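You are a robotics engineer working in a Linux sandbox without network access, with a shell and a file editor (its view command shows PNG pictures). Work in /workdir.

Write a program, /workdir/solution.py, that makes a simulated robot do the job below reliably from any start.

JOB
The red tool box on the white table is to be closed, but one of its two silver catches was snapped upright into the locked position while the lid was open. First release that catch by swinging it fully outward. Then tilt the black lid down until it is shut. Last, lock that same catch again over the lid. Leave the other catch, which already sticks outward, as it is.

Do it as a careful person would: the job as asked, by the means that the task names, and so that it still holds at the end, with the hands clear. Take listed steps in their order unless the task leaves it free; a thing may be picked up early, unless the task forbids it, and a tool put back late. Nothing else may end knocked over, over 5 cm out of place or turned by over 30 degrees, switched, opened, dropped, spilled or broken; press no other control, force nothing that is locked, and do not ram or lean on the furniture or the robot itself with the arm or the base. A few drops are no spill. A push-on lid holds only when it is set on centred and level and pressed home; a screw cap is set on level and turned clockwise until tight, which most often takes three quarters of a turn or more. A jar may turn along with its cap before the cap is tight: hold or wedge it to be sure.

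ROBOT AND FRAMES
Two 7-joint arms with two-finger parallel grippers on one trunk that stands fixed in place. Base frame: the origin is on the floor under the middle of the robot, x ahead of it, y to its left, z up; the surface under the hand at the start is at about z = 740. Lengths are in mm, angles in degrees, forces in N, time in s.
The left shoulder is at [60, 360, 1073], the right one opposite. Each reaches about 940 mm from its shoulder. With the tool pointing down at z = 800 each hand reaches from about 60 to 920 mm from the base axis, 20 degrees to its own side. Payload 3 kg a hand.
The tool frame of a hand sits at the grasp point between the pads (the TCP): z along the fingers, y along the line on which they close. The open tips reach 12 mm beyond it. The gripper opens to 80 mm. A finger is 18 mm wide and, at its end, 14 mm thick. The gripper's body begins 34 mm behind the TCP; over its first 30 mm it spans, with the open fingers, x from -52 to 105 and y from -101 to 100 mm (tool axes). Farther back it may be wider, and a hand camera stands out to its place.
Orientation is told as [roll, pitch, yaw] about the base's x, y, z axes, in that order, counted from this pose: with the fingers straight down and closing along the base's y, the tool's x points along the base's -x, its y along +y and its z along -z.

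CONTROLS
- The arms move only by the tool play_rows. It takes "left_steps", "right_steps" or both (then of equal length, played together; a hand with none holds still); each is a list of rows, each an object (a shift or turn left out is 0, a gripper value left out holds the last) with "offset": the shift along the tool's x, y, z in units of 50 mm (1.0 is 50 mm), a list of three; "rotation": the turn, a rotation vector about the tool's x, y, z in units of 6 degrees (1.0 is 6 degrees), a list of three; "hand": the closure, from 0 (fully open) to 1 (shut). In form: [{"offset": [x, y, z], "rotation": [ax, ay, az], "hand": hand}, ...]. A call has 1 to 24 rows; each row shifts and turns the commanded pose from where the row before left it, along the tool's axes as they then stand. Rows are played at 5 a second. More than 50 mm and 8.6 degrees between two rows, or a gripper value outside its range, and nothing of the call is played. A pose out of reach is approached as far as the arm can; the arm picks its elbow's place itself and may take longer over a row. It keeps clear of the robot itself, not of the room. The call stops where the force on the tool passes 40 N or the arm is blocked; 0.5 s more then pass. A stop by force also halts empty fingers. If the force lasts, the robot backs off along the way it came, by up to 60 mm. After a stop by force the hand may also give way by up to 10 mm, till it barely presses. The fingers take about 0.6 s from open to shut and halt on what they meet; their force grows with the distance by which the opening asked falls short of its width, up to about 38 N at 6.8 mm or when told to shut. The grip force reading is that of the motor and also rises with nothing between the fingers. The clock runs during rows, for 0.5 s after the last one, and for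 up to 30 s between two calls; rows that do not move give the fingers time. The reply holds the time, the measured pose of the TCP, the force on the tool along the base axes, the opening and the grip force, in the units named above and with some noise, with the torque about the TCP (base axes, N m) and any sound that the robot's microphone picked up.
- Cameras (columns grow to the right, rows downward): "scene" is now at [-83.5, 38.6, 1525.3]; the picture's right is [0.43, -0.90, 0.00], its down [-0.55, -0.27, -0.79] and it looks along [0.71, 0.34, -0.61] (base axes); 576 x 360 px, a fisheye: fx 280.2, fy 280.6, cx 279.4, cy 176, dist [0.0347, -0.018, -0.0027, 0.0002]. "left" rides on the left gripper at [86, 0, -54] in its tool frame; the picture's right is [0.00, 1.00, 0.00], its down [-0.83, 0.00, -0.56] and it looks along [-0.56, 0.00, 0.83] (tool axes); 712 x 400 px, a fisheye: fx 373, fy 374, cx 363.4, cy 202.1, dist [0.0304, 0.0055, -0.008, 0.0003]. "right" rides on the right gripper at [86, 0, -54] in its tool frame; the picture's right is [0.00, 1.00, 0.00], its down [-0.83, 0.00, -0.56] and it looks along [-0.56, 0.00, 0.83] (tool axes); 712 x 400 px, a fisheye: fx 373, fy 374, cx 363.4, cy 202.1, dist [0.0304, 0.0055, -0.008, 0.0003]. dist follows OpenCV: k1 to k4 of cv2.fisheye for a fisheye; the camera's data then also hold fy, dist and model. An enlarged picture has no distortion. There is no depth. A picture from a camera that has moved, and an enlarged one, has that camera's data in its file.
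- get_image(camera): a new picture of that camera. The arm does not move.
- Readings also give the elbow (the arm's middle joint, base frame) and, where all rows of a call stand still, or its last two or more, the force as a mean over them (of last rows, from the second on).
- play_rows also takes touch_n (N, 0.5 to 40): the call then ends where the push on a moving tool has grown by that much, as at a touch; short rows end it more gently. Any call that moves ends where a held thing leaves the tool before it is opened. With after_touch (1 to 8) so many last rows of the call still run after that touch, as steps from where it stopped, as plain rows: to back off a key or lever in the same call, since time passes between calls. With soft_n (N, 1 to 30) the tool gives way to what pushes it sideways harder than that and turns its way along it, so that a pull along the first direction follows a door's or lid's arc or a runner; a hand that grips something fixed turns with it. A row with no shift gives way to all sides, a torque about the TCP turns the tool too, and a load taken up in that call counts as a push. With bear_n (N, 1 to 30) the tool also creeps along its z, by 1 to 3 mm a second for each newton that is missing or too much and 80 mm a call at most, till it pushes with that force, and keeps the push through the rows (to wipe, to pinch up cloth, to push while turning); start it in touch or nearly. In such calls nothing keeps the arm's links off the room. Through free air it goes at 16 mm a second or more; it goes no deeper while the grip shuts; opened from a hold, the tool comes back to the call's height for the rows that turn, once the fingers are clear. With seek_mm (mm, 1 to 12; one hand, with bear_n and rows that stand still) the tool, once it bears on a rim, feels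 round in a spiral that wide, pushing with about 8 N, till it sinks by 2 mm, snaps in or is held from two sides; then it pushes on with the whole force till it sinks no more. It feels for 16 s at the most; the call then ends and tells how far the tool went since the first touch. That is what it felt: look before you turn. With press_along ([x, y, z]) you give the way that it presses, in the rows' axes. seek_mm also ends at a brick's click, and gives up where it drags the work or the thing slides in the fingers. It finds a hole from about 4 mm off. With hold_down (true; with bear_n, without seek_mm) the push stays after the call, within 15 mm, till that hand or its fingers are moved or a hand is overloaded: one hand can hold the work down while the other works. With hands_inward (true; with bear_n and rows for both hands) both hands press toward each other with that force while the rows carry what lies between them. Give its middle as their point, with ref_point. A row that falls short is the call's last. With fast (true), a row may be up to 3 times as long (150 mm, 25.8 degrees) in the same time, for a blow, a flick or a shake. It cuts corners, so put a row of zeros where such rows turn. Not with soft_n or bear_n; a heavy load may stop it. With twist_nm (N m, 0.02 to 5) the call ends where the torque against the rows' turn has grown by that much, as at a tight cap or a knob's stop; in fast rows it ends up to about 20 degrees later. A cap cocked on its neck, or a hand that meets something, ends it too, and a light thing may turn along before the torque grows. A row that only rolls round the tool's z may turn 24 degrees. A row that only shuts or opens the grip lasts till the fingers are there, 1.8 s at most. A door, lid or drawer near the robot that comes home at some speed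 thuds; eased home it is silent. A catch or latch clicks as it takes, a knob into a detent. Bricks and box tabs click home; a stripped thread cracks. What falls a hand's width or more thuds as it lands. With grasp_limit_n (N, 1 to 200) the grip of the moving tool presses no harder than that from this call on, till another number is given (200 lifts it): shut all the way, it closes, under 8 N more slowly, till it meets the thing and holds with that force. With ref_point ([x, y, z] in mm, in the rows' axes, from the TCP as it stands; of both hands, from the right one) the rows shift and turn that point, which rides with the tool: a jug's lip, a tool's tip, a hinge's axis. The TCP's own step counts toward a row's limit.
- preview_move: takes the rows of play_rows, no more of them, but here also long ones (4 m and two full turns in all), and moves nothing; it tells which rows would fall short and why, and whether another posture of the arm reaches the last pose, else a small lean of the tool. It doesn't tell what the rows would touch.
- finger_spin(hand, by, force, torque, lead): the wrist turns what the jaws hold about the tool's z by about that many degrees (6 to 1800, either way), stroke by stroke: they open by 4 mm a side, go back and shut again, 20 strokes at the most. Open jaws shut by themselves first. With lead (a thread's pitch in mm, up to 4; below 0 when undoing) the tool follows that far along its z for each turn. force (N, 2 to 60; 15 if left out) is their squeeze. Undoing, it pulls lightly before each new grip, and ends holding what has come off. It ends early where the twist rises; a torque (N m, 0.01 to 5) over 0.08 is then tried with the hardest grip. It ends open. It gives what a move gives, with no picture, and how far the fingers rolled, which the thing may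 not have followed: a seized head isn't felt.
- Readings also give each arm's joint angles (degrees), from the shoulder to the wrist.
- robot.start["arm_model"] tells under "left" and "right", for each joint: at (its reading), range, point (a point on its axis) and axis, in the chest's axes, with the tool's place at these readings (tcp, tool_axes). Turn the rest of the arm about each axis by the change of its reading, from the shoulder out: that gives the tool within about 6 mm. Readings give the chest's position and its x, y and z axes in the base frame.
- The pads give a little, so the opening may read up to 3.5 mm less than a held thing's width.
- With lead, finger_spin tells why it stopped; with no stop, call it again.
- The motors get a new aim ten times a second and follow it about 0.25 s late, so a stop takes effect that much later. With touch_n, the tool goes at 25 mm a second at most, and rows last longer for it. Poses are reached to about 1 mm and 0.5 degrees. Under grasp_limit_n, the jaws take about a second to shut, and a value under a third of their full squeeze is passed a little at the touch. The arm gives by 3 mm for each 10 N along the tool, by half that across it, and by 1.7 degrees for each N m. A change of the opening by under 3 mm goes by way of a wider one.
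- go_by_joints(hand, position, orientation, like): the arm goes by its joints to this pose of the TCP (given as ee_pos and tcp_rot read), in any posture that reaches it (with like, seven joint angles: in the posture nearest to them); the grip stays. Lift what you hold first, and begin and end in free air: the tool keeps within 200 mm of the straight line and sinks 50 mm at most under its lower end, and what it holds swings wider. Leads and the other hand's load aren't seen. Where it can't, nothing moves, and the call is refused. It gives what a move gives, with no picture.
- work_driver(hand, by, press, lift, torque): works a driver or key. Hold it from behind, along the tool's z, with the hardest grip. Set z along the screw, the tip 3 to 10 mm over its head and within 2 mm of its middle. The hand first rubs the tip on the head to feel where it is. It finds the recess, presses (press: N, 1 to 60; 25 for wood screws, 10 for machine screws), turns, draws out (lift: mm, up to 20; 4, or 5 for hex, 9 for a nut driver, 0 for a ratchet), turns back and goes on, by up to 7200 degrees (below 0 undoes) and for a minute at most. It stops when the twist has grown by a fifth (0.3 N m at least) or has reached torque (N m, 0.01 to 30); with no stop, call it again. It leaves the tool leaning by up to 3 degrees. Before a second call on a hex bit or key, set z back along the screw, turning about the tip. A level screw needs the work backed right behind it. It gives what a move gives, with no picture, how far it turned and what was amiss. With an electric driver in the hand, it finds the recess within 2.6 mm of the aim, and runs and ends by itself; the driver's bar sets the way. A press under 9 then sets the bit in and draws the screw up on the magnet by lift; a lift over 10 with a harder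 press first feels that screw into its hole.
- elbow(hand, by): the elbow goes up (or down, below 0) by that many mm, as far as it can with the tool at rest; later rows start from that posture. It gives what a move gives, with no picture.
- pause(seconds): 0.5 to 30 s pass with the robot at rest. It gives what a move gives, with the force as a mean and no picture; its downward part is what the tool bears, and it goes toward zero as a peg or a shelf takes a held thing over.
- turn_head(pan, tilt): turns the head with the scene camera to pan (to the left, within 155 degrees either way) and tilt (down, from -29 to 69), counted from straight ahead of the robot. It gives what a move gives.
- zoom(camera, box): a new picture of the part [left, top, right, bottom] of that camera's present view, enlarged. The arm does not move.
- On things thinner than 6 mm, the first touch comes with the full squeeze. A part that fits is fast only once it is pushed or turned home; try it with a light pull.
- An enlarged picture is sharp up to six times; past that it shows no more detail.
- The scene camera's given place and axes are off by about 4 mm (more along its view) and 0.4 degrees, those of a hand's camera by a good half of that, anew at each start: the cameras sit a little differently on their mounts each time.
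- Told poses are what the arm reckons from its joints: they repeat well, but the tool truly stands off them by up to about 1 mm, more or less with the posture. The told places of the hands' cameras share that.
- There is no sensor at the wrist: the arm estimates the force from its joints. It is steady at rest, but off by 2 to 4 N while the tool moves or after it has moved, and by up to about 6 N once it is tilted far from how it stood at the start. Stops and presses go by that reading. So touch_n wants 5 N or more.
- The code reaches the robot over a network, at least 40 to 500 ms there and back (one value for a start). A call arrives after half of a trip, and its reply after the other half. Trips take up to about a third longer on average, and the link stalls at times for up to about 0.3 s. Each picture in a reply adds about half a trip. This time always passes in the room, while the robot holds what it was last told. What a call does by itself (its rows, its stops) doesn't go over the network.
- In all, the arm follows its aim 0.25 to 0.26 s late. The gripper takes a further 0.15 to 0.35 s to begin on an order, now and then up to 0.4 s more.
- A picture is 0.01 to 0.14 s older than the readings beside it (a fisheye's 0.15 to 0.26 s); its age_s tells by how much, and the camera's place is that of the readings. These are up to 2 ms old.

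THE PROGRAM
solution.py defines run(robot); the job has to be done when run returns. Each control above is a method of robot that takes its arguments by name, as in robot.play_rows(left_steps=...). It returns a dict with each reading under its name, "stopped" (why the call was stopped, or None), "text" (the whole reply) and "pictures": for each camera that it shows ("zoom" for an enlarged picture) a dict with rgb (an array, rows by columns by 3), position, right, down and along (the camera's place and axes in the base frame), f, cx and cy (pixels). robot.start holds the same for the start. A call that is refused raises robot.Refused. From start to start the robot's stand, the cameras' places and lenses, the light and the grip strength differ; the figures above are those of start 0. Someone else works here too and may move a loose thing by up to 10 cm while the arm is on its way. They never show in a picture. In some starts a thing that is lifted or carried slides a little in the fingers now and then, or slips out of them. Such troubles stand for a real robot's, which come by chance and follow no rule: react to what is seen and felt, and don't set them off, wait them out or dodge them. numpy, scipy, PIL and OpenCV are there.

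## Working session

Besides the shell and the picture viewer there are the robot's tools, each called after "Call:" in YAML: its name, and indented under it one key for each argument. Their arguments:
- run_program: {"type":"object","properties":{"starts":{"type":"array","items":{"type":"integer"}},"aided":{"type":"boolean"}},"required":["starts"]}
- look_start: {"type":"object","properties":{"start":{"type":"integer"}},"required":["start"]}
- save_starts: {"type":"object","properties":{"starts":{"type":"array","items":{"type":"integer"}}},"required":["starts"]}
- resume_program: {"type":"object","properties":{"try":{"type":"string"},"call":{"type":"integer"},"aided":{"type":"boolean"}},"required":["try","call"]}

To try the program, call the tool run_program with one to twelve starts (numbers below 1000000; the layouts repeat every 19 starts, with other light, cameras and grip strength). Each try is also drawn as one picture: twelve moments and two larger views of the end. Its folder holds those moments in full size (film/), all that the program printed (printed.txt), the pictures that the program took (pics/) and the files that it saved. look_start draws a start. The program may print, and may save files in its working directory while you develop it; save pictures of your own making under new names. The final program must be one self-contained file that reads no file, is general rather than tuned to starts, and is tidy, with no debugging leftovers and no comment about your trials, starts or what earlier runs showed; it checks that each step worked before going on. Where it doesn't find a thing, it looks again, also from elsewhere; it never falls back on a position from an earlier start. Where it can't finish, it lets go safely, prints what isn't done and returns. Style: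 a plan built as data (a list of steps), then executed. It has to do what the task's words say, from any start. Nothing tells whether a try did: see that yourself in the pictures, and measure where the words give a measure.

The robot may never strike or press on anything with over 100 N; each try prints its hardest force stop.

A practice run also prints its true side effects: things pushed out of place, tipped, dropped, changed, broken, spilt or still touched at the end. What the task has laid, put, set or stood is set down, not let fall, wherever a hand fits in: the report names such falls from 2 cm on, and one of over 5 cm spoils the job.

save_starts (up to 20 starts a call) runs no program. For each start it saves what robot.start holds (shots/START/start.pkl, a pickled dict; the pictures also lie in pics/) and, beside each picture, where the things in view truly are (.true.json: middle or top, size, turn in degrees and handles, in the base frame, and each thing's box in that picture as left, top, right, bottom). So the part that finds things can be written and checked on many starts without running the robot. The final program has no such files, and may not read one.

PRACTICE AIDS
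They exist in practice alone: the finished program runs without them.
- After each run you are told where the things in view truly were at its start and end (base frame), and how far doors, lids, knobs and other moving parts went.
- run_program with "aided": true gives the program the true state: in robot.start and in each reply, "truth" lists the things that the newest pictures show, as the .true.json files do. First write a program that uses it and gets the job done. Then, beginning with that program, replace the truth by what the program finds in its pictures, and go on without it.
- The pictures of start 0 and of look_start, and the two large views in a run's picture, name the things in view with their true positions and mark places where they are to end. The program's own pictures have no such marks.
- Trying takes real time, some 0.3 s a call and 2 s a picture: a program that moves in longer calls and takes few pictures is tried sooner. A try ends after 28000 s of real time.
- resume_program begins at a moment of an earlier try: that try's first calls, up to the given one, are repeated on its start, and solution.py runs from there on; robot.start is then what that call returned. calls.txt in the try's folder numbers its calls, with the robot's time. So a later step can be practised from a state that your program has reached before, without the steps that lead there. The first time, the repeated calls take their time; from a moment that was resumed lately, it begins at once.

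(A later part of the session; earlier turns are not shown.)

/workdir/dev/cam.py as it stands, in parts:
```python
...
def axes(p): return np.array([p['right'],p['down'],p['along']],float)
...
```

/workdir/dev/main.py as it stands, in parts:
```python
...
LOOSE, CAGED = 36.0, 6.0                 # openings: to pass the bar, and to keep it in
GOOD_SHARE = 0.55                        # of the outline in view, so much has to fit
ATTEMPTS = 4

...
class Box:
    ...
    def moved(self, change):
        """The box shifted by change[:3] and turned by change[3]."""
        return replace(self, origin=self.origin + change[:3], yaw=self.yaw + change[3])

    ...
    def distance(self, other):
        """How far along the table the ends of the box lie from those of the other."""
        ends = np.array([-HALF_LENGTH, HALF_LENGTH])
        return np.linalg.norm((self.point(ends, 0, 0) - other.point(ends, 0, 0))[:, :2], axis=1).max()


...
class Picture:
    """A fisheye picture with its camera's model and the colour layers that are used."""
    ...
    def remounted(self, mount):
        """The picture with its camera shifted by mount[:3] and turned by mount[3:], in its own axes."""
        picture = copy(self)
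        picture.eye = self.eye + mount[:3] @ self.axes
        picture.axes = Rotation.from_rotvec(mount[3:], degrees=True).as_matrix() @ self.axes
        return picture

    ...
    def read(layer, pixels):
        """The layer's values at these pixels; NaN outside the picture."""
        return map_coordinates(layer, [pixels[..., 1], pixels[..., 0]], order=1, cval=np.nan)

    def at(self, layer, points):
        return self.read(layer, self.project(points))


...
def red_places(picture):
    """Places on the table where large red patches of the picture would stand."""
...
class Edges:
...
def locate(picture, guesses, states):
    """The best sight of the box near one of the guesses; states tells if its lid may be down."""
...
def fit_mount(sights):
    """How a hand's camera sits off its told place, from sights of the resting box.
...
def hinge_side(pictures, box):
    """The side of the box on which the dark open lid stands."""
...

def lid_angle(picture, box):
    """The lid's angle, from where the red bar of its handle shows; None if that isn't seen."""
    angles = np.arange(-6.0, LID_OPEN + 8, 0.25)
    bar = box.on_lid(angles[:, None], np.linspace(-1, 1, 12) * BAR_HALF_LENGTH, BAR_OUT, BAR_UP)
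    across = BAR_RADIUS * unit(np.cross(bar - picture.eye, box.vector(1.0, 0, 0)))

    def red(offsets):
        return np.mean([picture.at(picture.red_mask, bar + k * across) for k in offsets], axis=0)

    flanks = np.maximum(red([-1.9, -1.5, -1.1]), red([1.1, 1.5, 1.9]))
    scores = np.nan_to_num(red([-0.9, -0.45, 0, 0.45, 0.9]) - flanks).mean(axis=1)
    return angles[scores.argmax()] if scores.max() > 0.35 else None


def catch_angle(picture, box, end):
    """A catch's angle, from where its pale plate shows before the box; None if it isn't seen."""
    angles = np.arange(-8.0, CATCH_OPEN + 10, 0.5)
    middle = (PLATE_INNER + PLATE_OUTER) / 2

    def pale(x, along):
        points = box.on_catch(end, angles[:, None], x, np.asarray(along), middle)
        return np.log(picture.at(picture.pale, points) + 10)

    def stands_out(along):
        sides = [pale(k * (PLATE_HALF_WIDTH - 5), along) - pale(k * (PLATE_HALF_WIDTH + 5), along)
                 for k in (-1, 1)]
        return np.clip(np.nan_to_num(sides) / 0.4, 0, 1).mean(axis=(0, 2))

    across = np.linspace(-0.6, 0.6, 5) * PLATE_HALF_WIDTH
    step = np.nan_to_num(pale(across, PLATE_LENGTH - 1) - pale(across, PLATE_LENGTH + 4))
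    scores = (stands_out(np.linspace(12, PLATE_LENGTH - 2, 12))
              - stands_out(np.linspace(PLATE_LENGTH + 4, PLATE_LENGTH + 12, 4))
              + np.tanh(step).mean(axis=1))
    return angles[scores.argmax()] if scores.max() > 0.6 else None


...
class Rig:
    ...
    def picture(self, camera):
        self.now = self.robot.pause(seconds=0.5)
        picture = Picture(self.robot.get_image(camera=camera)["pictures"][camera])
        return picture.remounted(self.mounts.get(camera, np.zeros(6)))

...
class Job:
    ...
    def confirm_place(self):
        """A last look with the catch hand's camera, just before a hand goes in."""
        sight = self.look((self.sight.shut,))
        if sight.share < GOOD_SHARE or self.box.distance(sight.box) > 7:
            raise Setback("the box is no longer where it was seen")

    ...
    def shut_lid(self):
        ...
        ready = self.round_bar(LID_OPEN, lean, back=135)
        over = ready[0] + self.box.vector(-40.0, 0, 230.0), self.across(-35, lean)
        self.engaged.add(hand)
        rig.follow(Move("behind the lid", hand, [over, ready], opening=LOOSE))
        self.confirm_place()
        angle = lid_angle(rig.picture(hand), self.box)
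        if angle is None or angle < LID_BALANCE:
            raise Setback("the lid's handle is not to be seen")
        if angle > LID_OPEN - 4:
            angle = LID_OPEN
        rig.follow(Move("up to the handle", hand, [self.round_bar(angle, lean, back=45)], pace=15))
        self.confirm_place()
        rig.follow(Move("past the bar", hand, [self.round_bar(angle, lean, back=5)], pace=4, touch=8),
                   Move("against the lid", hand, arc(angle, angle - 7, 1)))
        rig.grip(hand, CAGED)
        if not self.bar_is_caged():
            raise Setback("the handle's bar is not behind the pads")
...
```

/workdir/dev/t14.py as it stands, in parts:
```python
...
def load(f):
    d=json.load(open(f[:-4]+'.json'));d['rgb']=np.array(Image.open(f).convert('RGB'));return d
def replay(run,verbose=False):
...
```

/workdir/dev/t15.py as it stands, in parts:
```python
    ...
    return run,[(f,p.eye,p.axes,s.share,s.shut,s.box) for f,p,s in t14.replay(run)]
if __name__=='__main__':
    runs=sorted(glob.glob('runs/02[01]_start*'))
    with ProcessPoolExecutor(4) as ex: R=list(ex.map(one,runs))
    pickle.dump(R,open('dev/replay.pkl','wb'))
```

View /workdir/dev/bars.png

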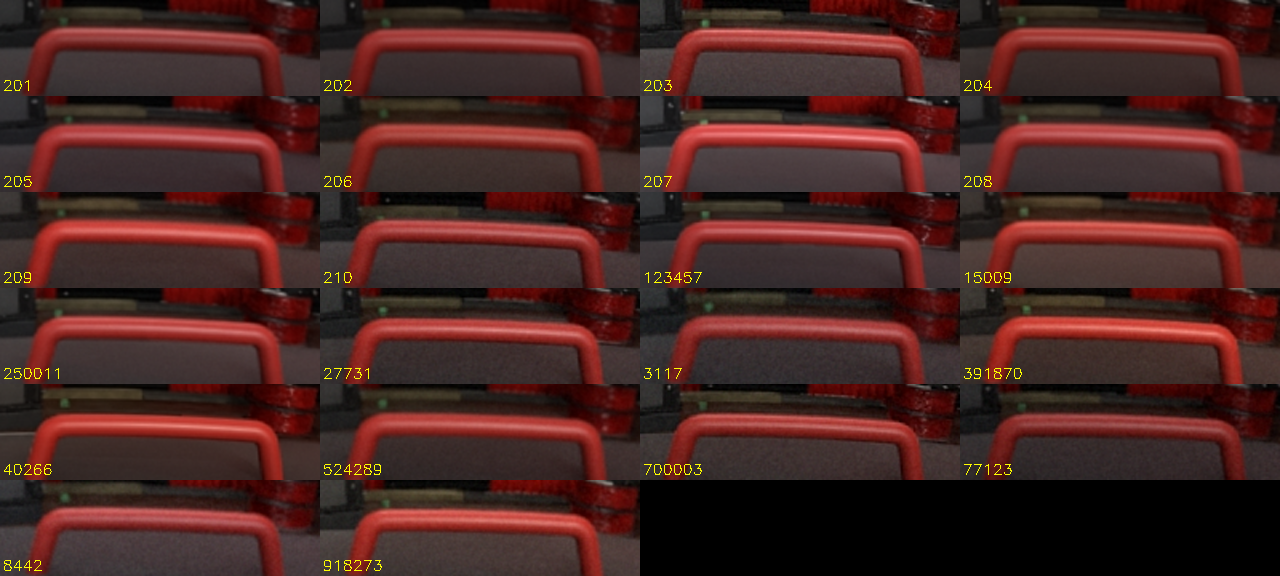

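```bash
cd /workdir && cp dev/main.py dev/main_v3.py && python3 - <<'E'
s=open('dev/main.py').read()
def rep(a,b):
    global s
    assert s.count(a)==1,(a,s.count(a))
    s=s.replace(a,b)
rep('''        return np.mean([picture.at(picture.red_mask, bar + k * across) for k in offsets], axis=0)

    flanks = np.maximum(red([-1.9, -1.5, -1.1]), red([1.1, 1.5, 1.9]))
    scores = np.nan_to_num(red([-0.9, -0.45, 0, 0.45, 0.9]) - flanks).mean(axis=1)
    return angles[scores.argmax()] if scores.max() > 0.35 else None
''','''        return np.mean([picture.at(picture.red, bar + k * across) for k in offsets], axis=0).clip(0)

    core = red([-0.9, -0.45, 0, 0.45, 0.9])
    flanks = np.maximum(red([-1.9, -1.5, -1.1]), red([1.1, 1.5, 1.9]))
    scores = np.nan_to_num((core - flanks) / (core + flanks + 20)).mean(axis=1)
    return angles[scores.argmax()] if scores.max() > 0.15 else None
''')
open('dev/main.py','w').write(s)
E
cat > dev/t17.py <<'E'
import sys,pickle,glob,numpy as np,inspect
sys.path.insert(0,'dev')
import main as m, t14
src=inspect.getsource(m.lid_angle).replace('return angles[scores.argmax()] if scores.max() > 0.15 else None','k=scores.argmax();return angles[k],scores[k],scores[np.abs(angles-angles[k])>8].max()').replace('def lid_angle','def la')
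exec(src,m.__dict__)
R=pickle.load(open('dev/replay.pkl','rb'))
def pic(f,g,eye=None,axes=None):
    d=t14.load(f);d['rgb']=np.clip(d['rgb']*np.array(g),0,255).round();p=m.Picture(d)
    if eye is not None: p.eye,p.axes=eye,axes
    return p
for g in [(1,1,1),(1.12,1,.85),(.88,1,1.15),(.6,.6,.6),(1.4,1.4,1.4)]:
    A={'shut':[],'open front':[],'behind':[]}
    for run,L in R:
        for f,e,a,sh,shut,b in L:
            if e[2]>1030: A['shut' if shut else 'open front'].append(m.la(pic(f,g,e,a),b))
        lf=sorted(glob.glob(run+'/pics/*_left.png'))
        A['behind'].append(m.la(pic(lf[2],g),L[0][5]))
    print(g)
    for k,v in A.items():
        v=np.array(v);print('  ',k,len(v),'angle',v[:,0].min(),v[:,0].max(),'score',v[:,1].min().round(2),v[:,1].max().round(2),'rival',v[:,2].max().round(2))
E
python3 dev/t17.py
```

```text
(1, 1, 1)
   shut 67 angle -0.25 0.5 score 0.41 0.56 rival 0.0
   open front 132 angle -6.0 111.5 score 0.0 0.01 rival 0.01
   behind 22 angle 102.25 106.75 score 0.5 0.62 rival 0.14
(1.12, 1, 0.85)
   shut 67 angle -0.25 0.25 score 0.39 0.51 rival 0.0
   open front 132 angle -6.0 106.25 score 0.0 0.01 rival 0.0
   behind 22 angle 102.25 106.75 score 0.48 0.59 rival 0.15
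(0.88, 1, 1.15)
   shut 67 angle -0.25 0.75 score 0.44 0.66 rival 0.01
   open front 132 angle -6.0 -6.0 score 0.0 0.0 rival 0.0
   behind 22 angle 102.0 106.75 score 0.5 0.67 rival 0.13
(0.6, 0.6, 0.6)
   shut 67 angle -0.25 0.5 score 0.38 0.52 rival 0.0
   open front 132 angle -6.0 110.0 score 0.0 0.01 rival 0.01
   behind 22 angle 102.25 106.75 score 0.42 0.54 rival 0.13
(1.4, 1.4, 1.4)
   shut 67 angle -0.25 0.5 score 0.4 0.57 rival 0.0
   open front 132 angle -6.0 112.5 score 0.0 0.02 rival 0.01
   behind 22 angle 102.0 106.75 score 0.53 0.66 rival 0.14
```

```bash
cd /workdir && sed -i 's/scores.max() > 0.15 else None/scores.max() > 0.25 else None/; s/if angle > LID_OPEN - 4:/if angle > LID_OPEN - 8:/' dev/main.py && diff dev/main_v3.py dev/main.py | grep -c '^>' && cat > dev/t18.py <<'E'
import sys,glob,inspect,numpy as np,os
os.environ['OMP_NUM_THREADS']='1'
sys.path.insert(0,'dev')
import main as m, t14
from dataclasses import replace
from concurrent.futures import ProcessPoolExecutor
exec(inspect.getsource(m.catch_angle).replace('return angles[scores.argmax()] if scores.max() > 0.6 else None','return angles[scores.argmax()],scores.max()').replace('def catch_angle','def ca'),m.__dict__)
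def one(a):
    run,g=a
    def pic(f):
        d=t14.load(f);d['rgb']=np.clip(d['rgb']*np.array(g),0,255).round();return m.Picture(d)
    F={c:sorted(glob.glob(f'{run}/pics/*_{c}.png'))[1:] for c in('scene','left','right')}
    P=[pic(F[c][0]) for c in F];o={}
    S=[m.locate(p,[m.Box(pl,y) for pl in m.red_places(p) for y in np.arange(-60.,61.,6.)],(False,)) for p in P]
    s=max(S,key=lambda s:s.share);o['find']=s.share;box=s.box;o['side']=m.hinge_side(P,box)
    look=lambda p,box,st=(False,True): m.locate(p,[box.moved([0,0,0,t]) for t in np.arange(-30.,31.,6.)],st)
    P=[pic(f) for f in F['right']];S=[]
    for p in P[1:4]: s=look(p,box);box=s.box;S.append(s)
    o['cal share']=min(s.share for s in S);o['cal shut']=any(s.shut for s in S)
    mount,o['misfit']=m.fit_mount(S);o['mount']=np.abs(mount/m.MOUNT_PLAY).max()
    P=[p.remounted(mount) for p in P]
    s=look(P[4],box);box=s.box;o['err']=np.abs((box.origin-[0,48,740]+25)%50-25).max()
    o['up'],o['up s']=m.ca(P[4],box,-1);o['other'],o['other s']=m.ca(P[4],box,1)
    s=look(P[6],box,(False,));o['conf1 share']=s.share;o['conf1 d']=box.distance(s.box)
    s=look(P[7],box);o['out'],o['out s']=m.ca(P[7],s.box,-1);o['open share']=s.share;o['open shut']=s.shut
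    s=look(P[-3],box);box=s.box;o['shut share']=s.share;o['shut']=s.shut;o['lid']=m.lid_angle(P[-3],box)
    s=look(P[-2],box,(True,));o['conf2 share']=s.share;o['conf2 d']=box.distance(s.box)
    s=look(P[-1],box);o['lock'],o['lock s']=m.ca(P[-1],s.box,-1)
    p=pic(F['left'][-1]);z=-0.56*p.axes[1]+0.83*p.axes[2];x=-0.83*p.axes[1]-0.56*p.axes[2];y=p.axes[0]
    tcp=p.eye-86*x+54*z
    o['caged']=np.nan_to_num(p.at(p.red_mask,np.array([tcp+20*x+k*y-13.5*z for k in range(-12,13,2)]))).mean()
    return o
if __name__=='__main__':
    runs=sorted(glob.glob('runs/02[01]_start*'))
    for g in [(1,1,1),(1.12,1,.85),(.88,1,1.15),(.6,.6,.6),(1.4,1.4,1.4)]:
        with ProcessPoolExecutor(os.cpu_count()) as ex: O=list(ex.map(one,[(r,g) for r in runs]))
        print(g,'; '.join(f"{k} {np.min(v):.2f}..{np.max(v):.2f}" for k in O[0] for v in [np.array([o[k] for o in O],float)]),flush=True)
E
time python3 dev/t18.py
```

```text
5
(1, 1, 1) find 1.00..1.00; side 1.00..1.00; cal share 0.84..0.97; cal shut 0.00..0.00; misfit 0.21..0.37; mount 0.15..1.05; err 0.58..2.70; up 0.50..2.50; up s 1.60..1.94; other 79.50..81.00; other s 1.55..1.70; conf1 share 0.86..0.99; conf1 d 0.63..3.12; out 80.00..81.50; out s 1.75..1.91; open share 0.99..1.00; open shut 0.00..0.00; shut share 0.79..0.85; shut 1.00..1.00; lid 0.00..0.50; conf2 share 0.78..0.81; conf2 d 0.27..1.34; lock 1.00..2.50; lock s 1.87..1.94; caged 0.52..0.62
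(1.12, 1, 0.85) find 0.83..1.00; side 1.00..1.00; cal share 0.70..0.95; cal shut 0.00..0.00; misfit 0.27..0.53; mount 0.22..1.03; err 0.62..2.98; up 1.00..3.00; up s 1.64..1.94; other 80.00..82.00; other s 1.54..1.69; conf1 share 0.53..0.98; conf1 d 0.46..4.25; out 80.50..82.00; out s 1.75..1.91; open share 0.97..1.00; open shut 0.00..0.00; shut share 0.80..0.87; shut 1.00..1.00; lid 0.00..0.50; conf2 share 0.79..0.83; conf2 d 0.28..1.47; lock 0.50..2.50; lock s 1.87..1.93; caged 0.53..0.67
(0.88, 1, 1.15) find 0.99..1.00; side 1.00..1.00; cal share 0.80..0.94; cal shut 0.00..0.00; misfit 0.21..0.34; mount 0.11..1.08; err 0.37..2.76; up 0.50..2.00; up s 1.56..1.95; other 79.00..81.00; other s 1.54..1.70; conf1 share 0.46..0.94; conf1 d 0.91..6.62; out 79.00..81.50; out s 1.75..1.92; open share 0.95..1.00; open shut 0.00..0.00; shut share 0.78..0.82; shut 1.00..1.00; lid 0.00..0.50; conf2 share 0.79..0.81; conf2 d 0.31..1.21; lock 1.00..2.00; lock s 1.87..1.94; caged 0.35..0.54
(0.6, 0.6, 0.6) find 1.00..1.00; side 1.00..1.00; cal share 0.83..0.97; cal shut 0.00..0.00; misfit 0.20..0.37; mount 0.16..1.04; err 0.55..2.69; up 0.50..2.50; up s 1.63..1.92; other 79.50..81.00; other s 1.52..1.66; conf1 share 0.84..0.99; conf1 d 0.64..2.99; out 80.00..81.50; out s 1.72..1.89; open share 0.98..1.00; open shut 0.00..0.00; shut share 0.79..0.84; shut 1.00..1.00; lid 0.00..0.50; conf2 share 0.77..0.81; conf2 d 0.21..1.43; lock 1.00..2.50; lock s 1.84..1.91; caged 0.45..0.62
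(1.4, 1.4, 1.4) find 1.00..1.00; side 1.00..1.00; cal share 0.84..0.97; cal shut 0.00..0.00; misfit 0.22..0.43; mount 0.15..1.06; err 0.55..2.66; up 0.50..2.00; up s 1.53..1.95; other 79.50..81.50; other s 1.53..1.71; conf1 share 0.84..0.99; conf1 d 0.61..3.35; out 79.50..81.50; out s 1.77..1.93; open share 0.99..1.00; open shut 0.00..0.00; shut share 0.79..0.85; shut 1.00..1.00; lid -0.25..0.50; conf2 share 0.77..0.82; conf2 d 0.20..1.31; lock 0.50..2.00; lock s 1.89..1.94; caged 0.52..0.63
real	2m3.477s
user	3m54.514s
sys	0m3.943s
```

```bash
cd /workdir && python3 - <<'E'
s=open('dev/main.py').read()
def rep(a,b):
    global s
    assert s.count(a)==1,(a,s.count(a))
    s=s.replace(a,b)
rep('''GOOD_SHARE = 0.55                        # of the outline in view, so much has to fit
''','''GOOD_SHARE, FAIR_SHARE = 0.55, 0.35      # of the outline, so much has to fit: to find, to confirm
''')
rep("if sight.share < GOOD_SHARE or self.box.distance(sight.box) > 7:","if sight.share < FAIR_SHARE or self.box.distance(sight.box) > 7:")
open('dev/main.py','w').write(s)
E
awk 'length>112' dev/main.py; cp dev/main.py solution.py; python3 -c "import solution"; md5sum solution.py; diff dev/main_v3.py solution.py; for f in runs/01[0-9]_*/log.txt; do if grep -q "home with the lid" $f; then echo -n "$(grep -c thud $f)"; fi; done; echo; grep -h thud runs/01[0-9]_*/log.txt | cut -c1-30
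```

```text
f017d12af0cd94ab35328bfd846c65fa  solution.py
39c39
< GOOD_SHARE = 0.55                        # of the outline in view, so much has to fit
---
> GOOD_SHARE, FAIR_SHARE = 0.55, 0.35      # of the outline, so much has to fit: to find, to confirm
305c305
<         return np.mean([picture.at(picture.red_mask, bar + k * across) for k in offsets], axis=0)
---
>         return np.mean([picture.at(picture.red, bar + k * across) for k in offsets], axis=0).clip(0)
306a307
>     core = red([-0.9, -0.45, 0, 0.45, 0.9])
308,309c309,310
<     scores = np.nan_to_num(red([-0.9, -0.45, 0, 0.45, 0.9]) - flanks).mean(axis=1)
<     return angles[scores.argmax()] if scores.max() > 0.35 else None
---
>     scores = np.nan_to_num((core - flanks) / (core + flanks + 20)).mean(axis=1)
>     return angles[scores.argmax()] if scores.max() > 0.25 else None
533c534
<         if sight.share < GOOD_SHARE or self.box.distance(sight.box) > 7:
---
>         if sight.share < FAIR_SHARE or self.box.distance(sight.box) > 7:
640c641
<         if angle > LID_OPEN - 4:
---
>         if angle > LID_OPEN - 8:
000000101000010010
 87.2 home with the lid      [
 88.8 home with the lid      [
175.1 away from the box      [
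163.0 home with the lid      [
```

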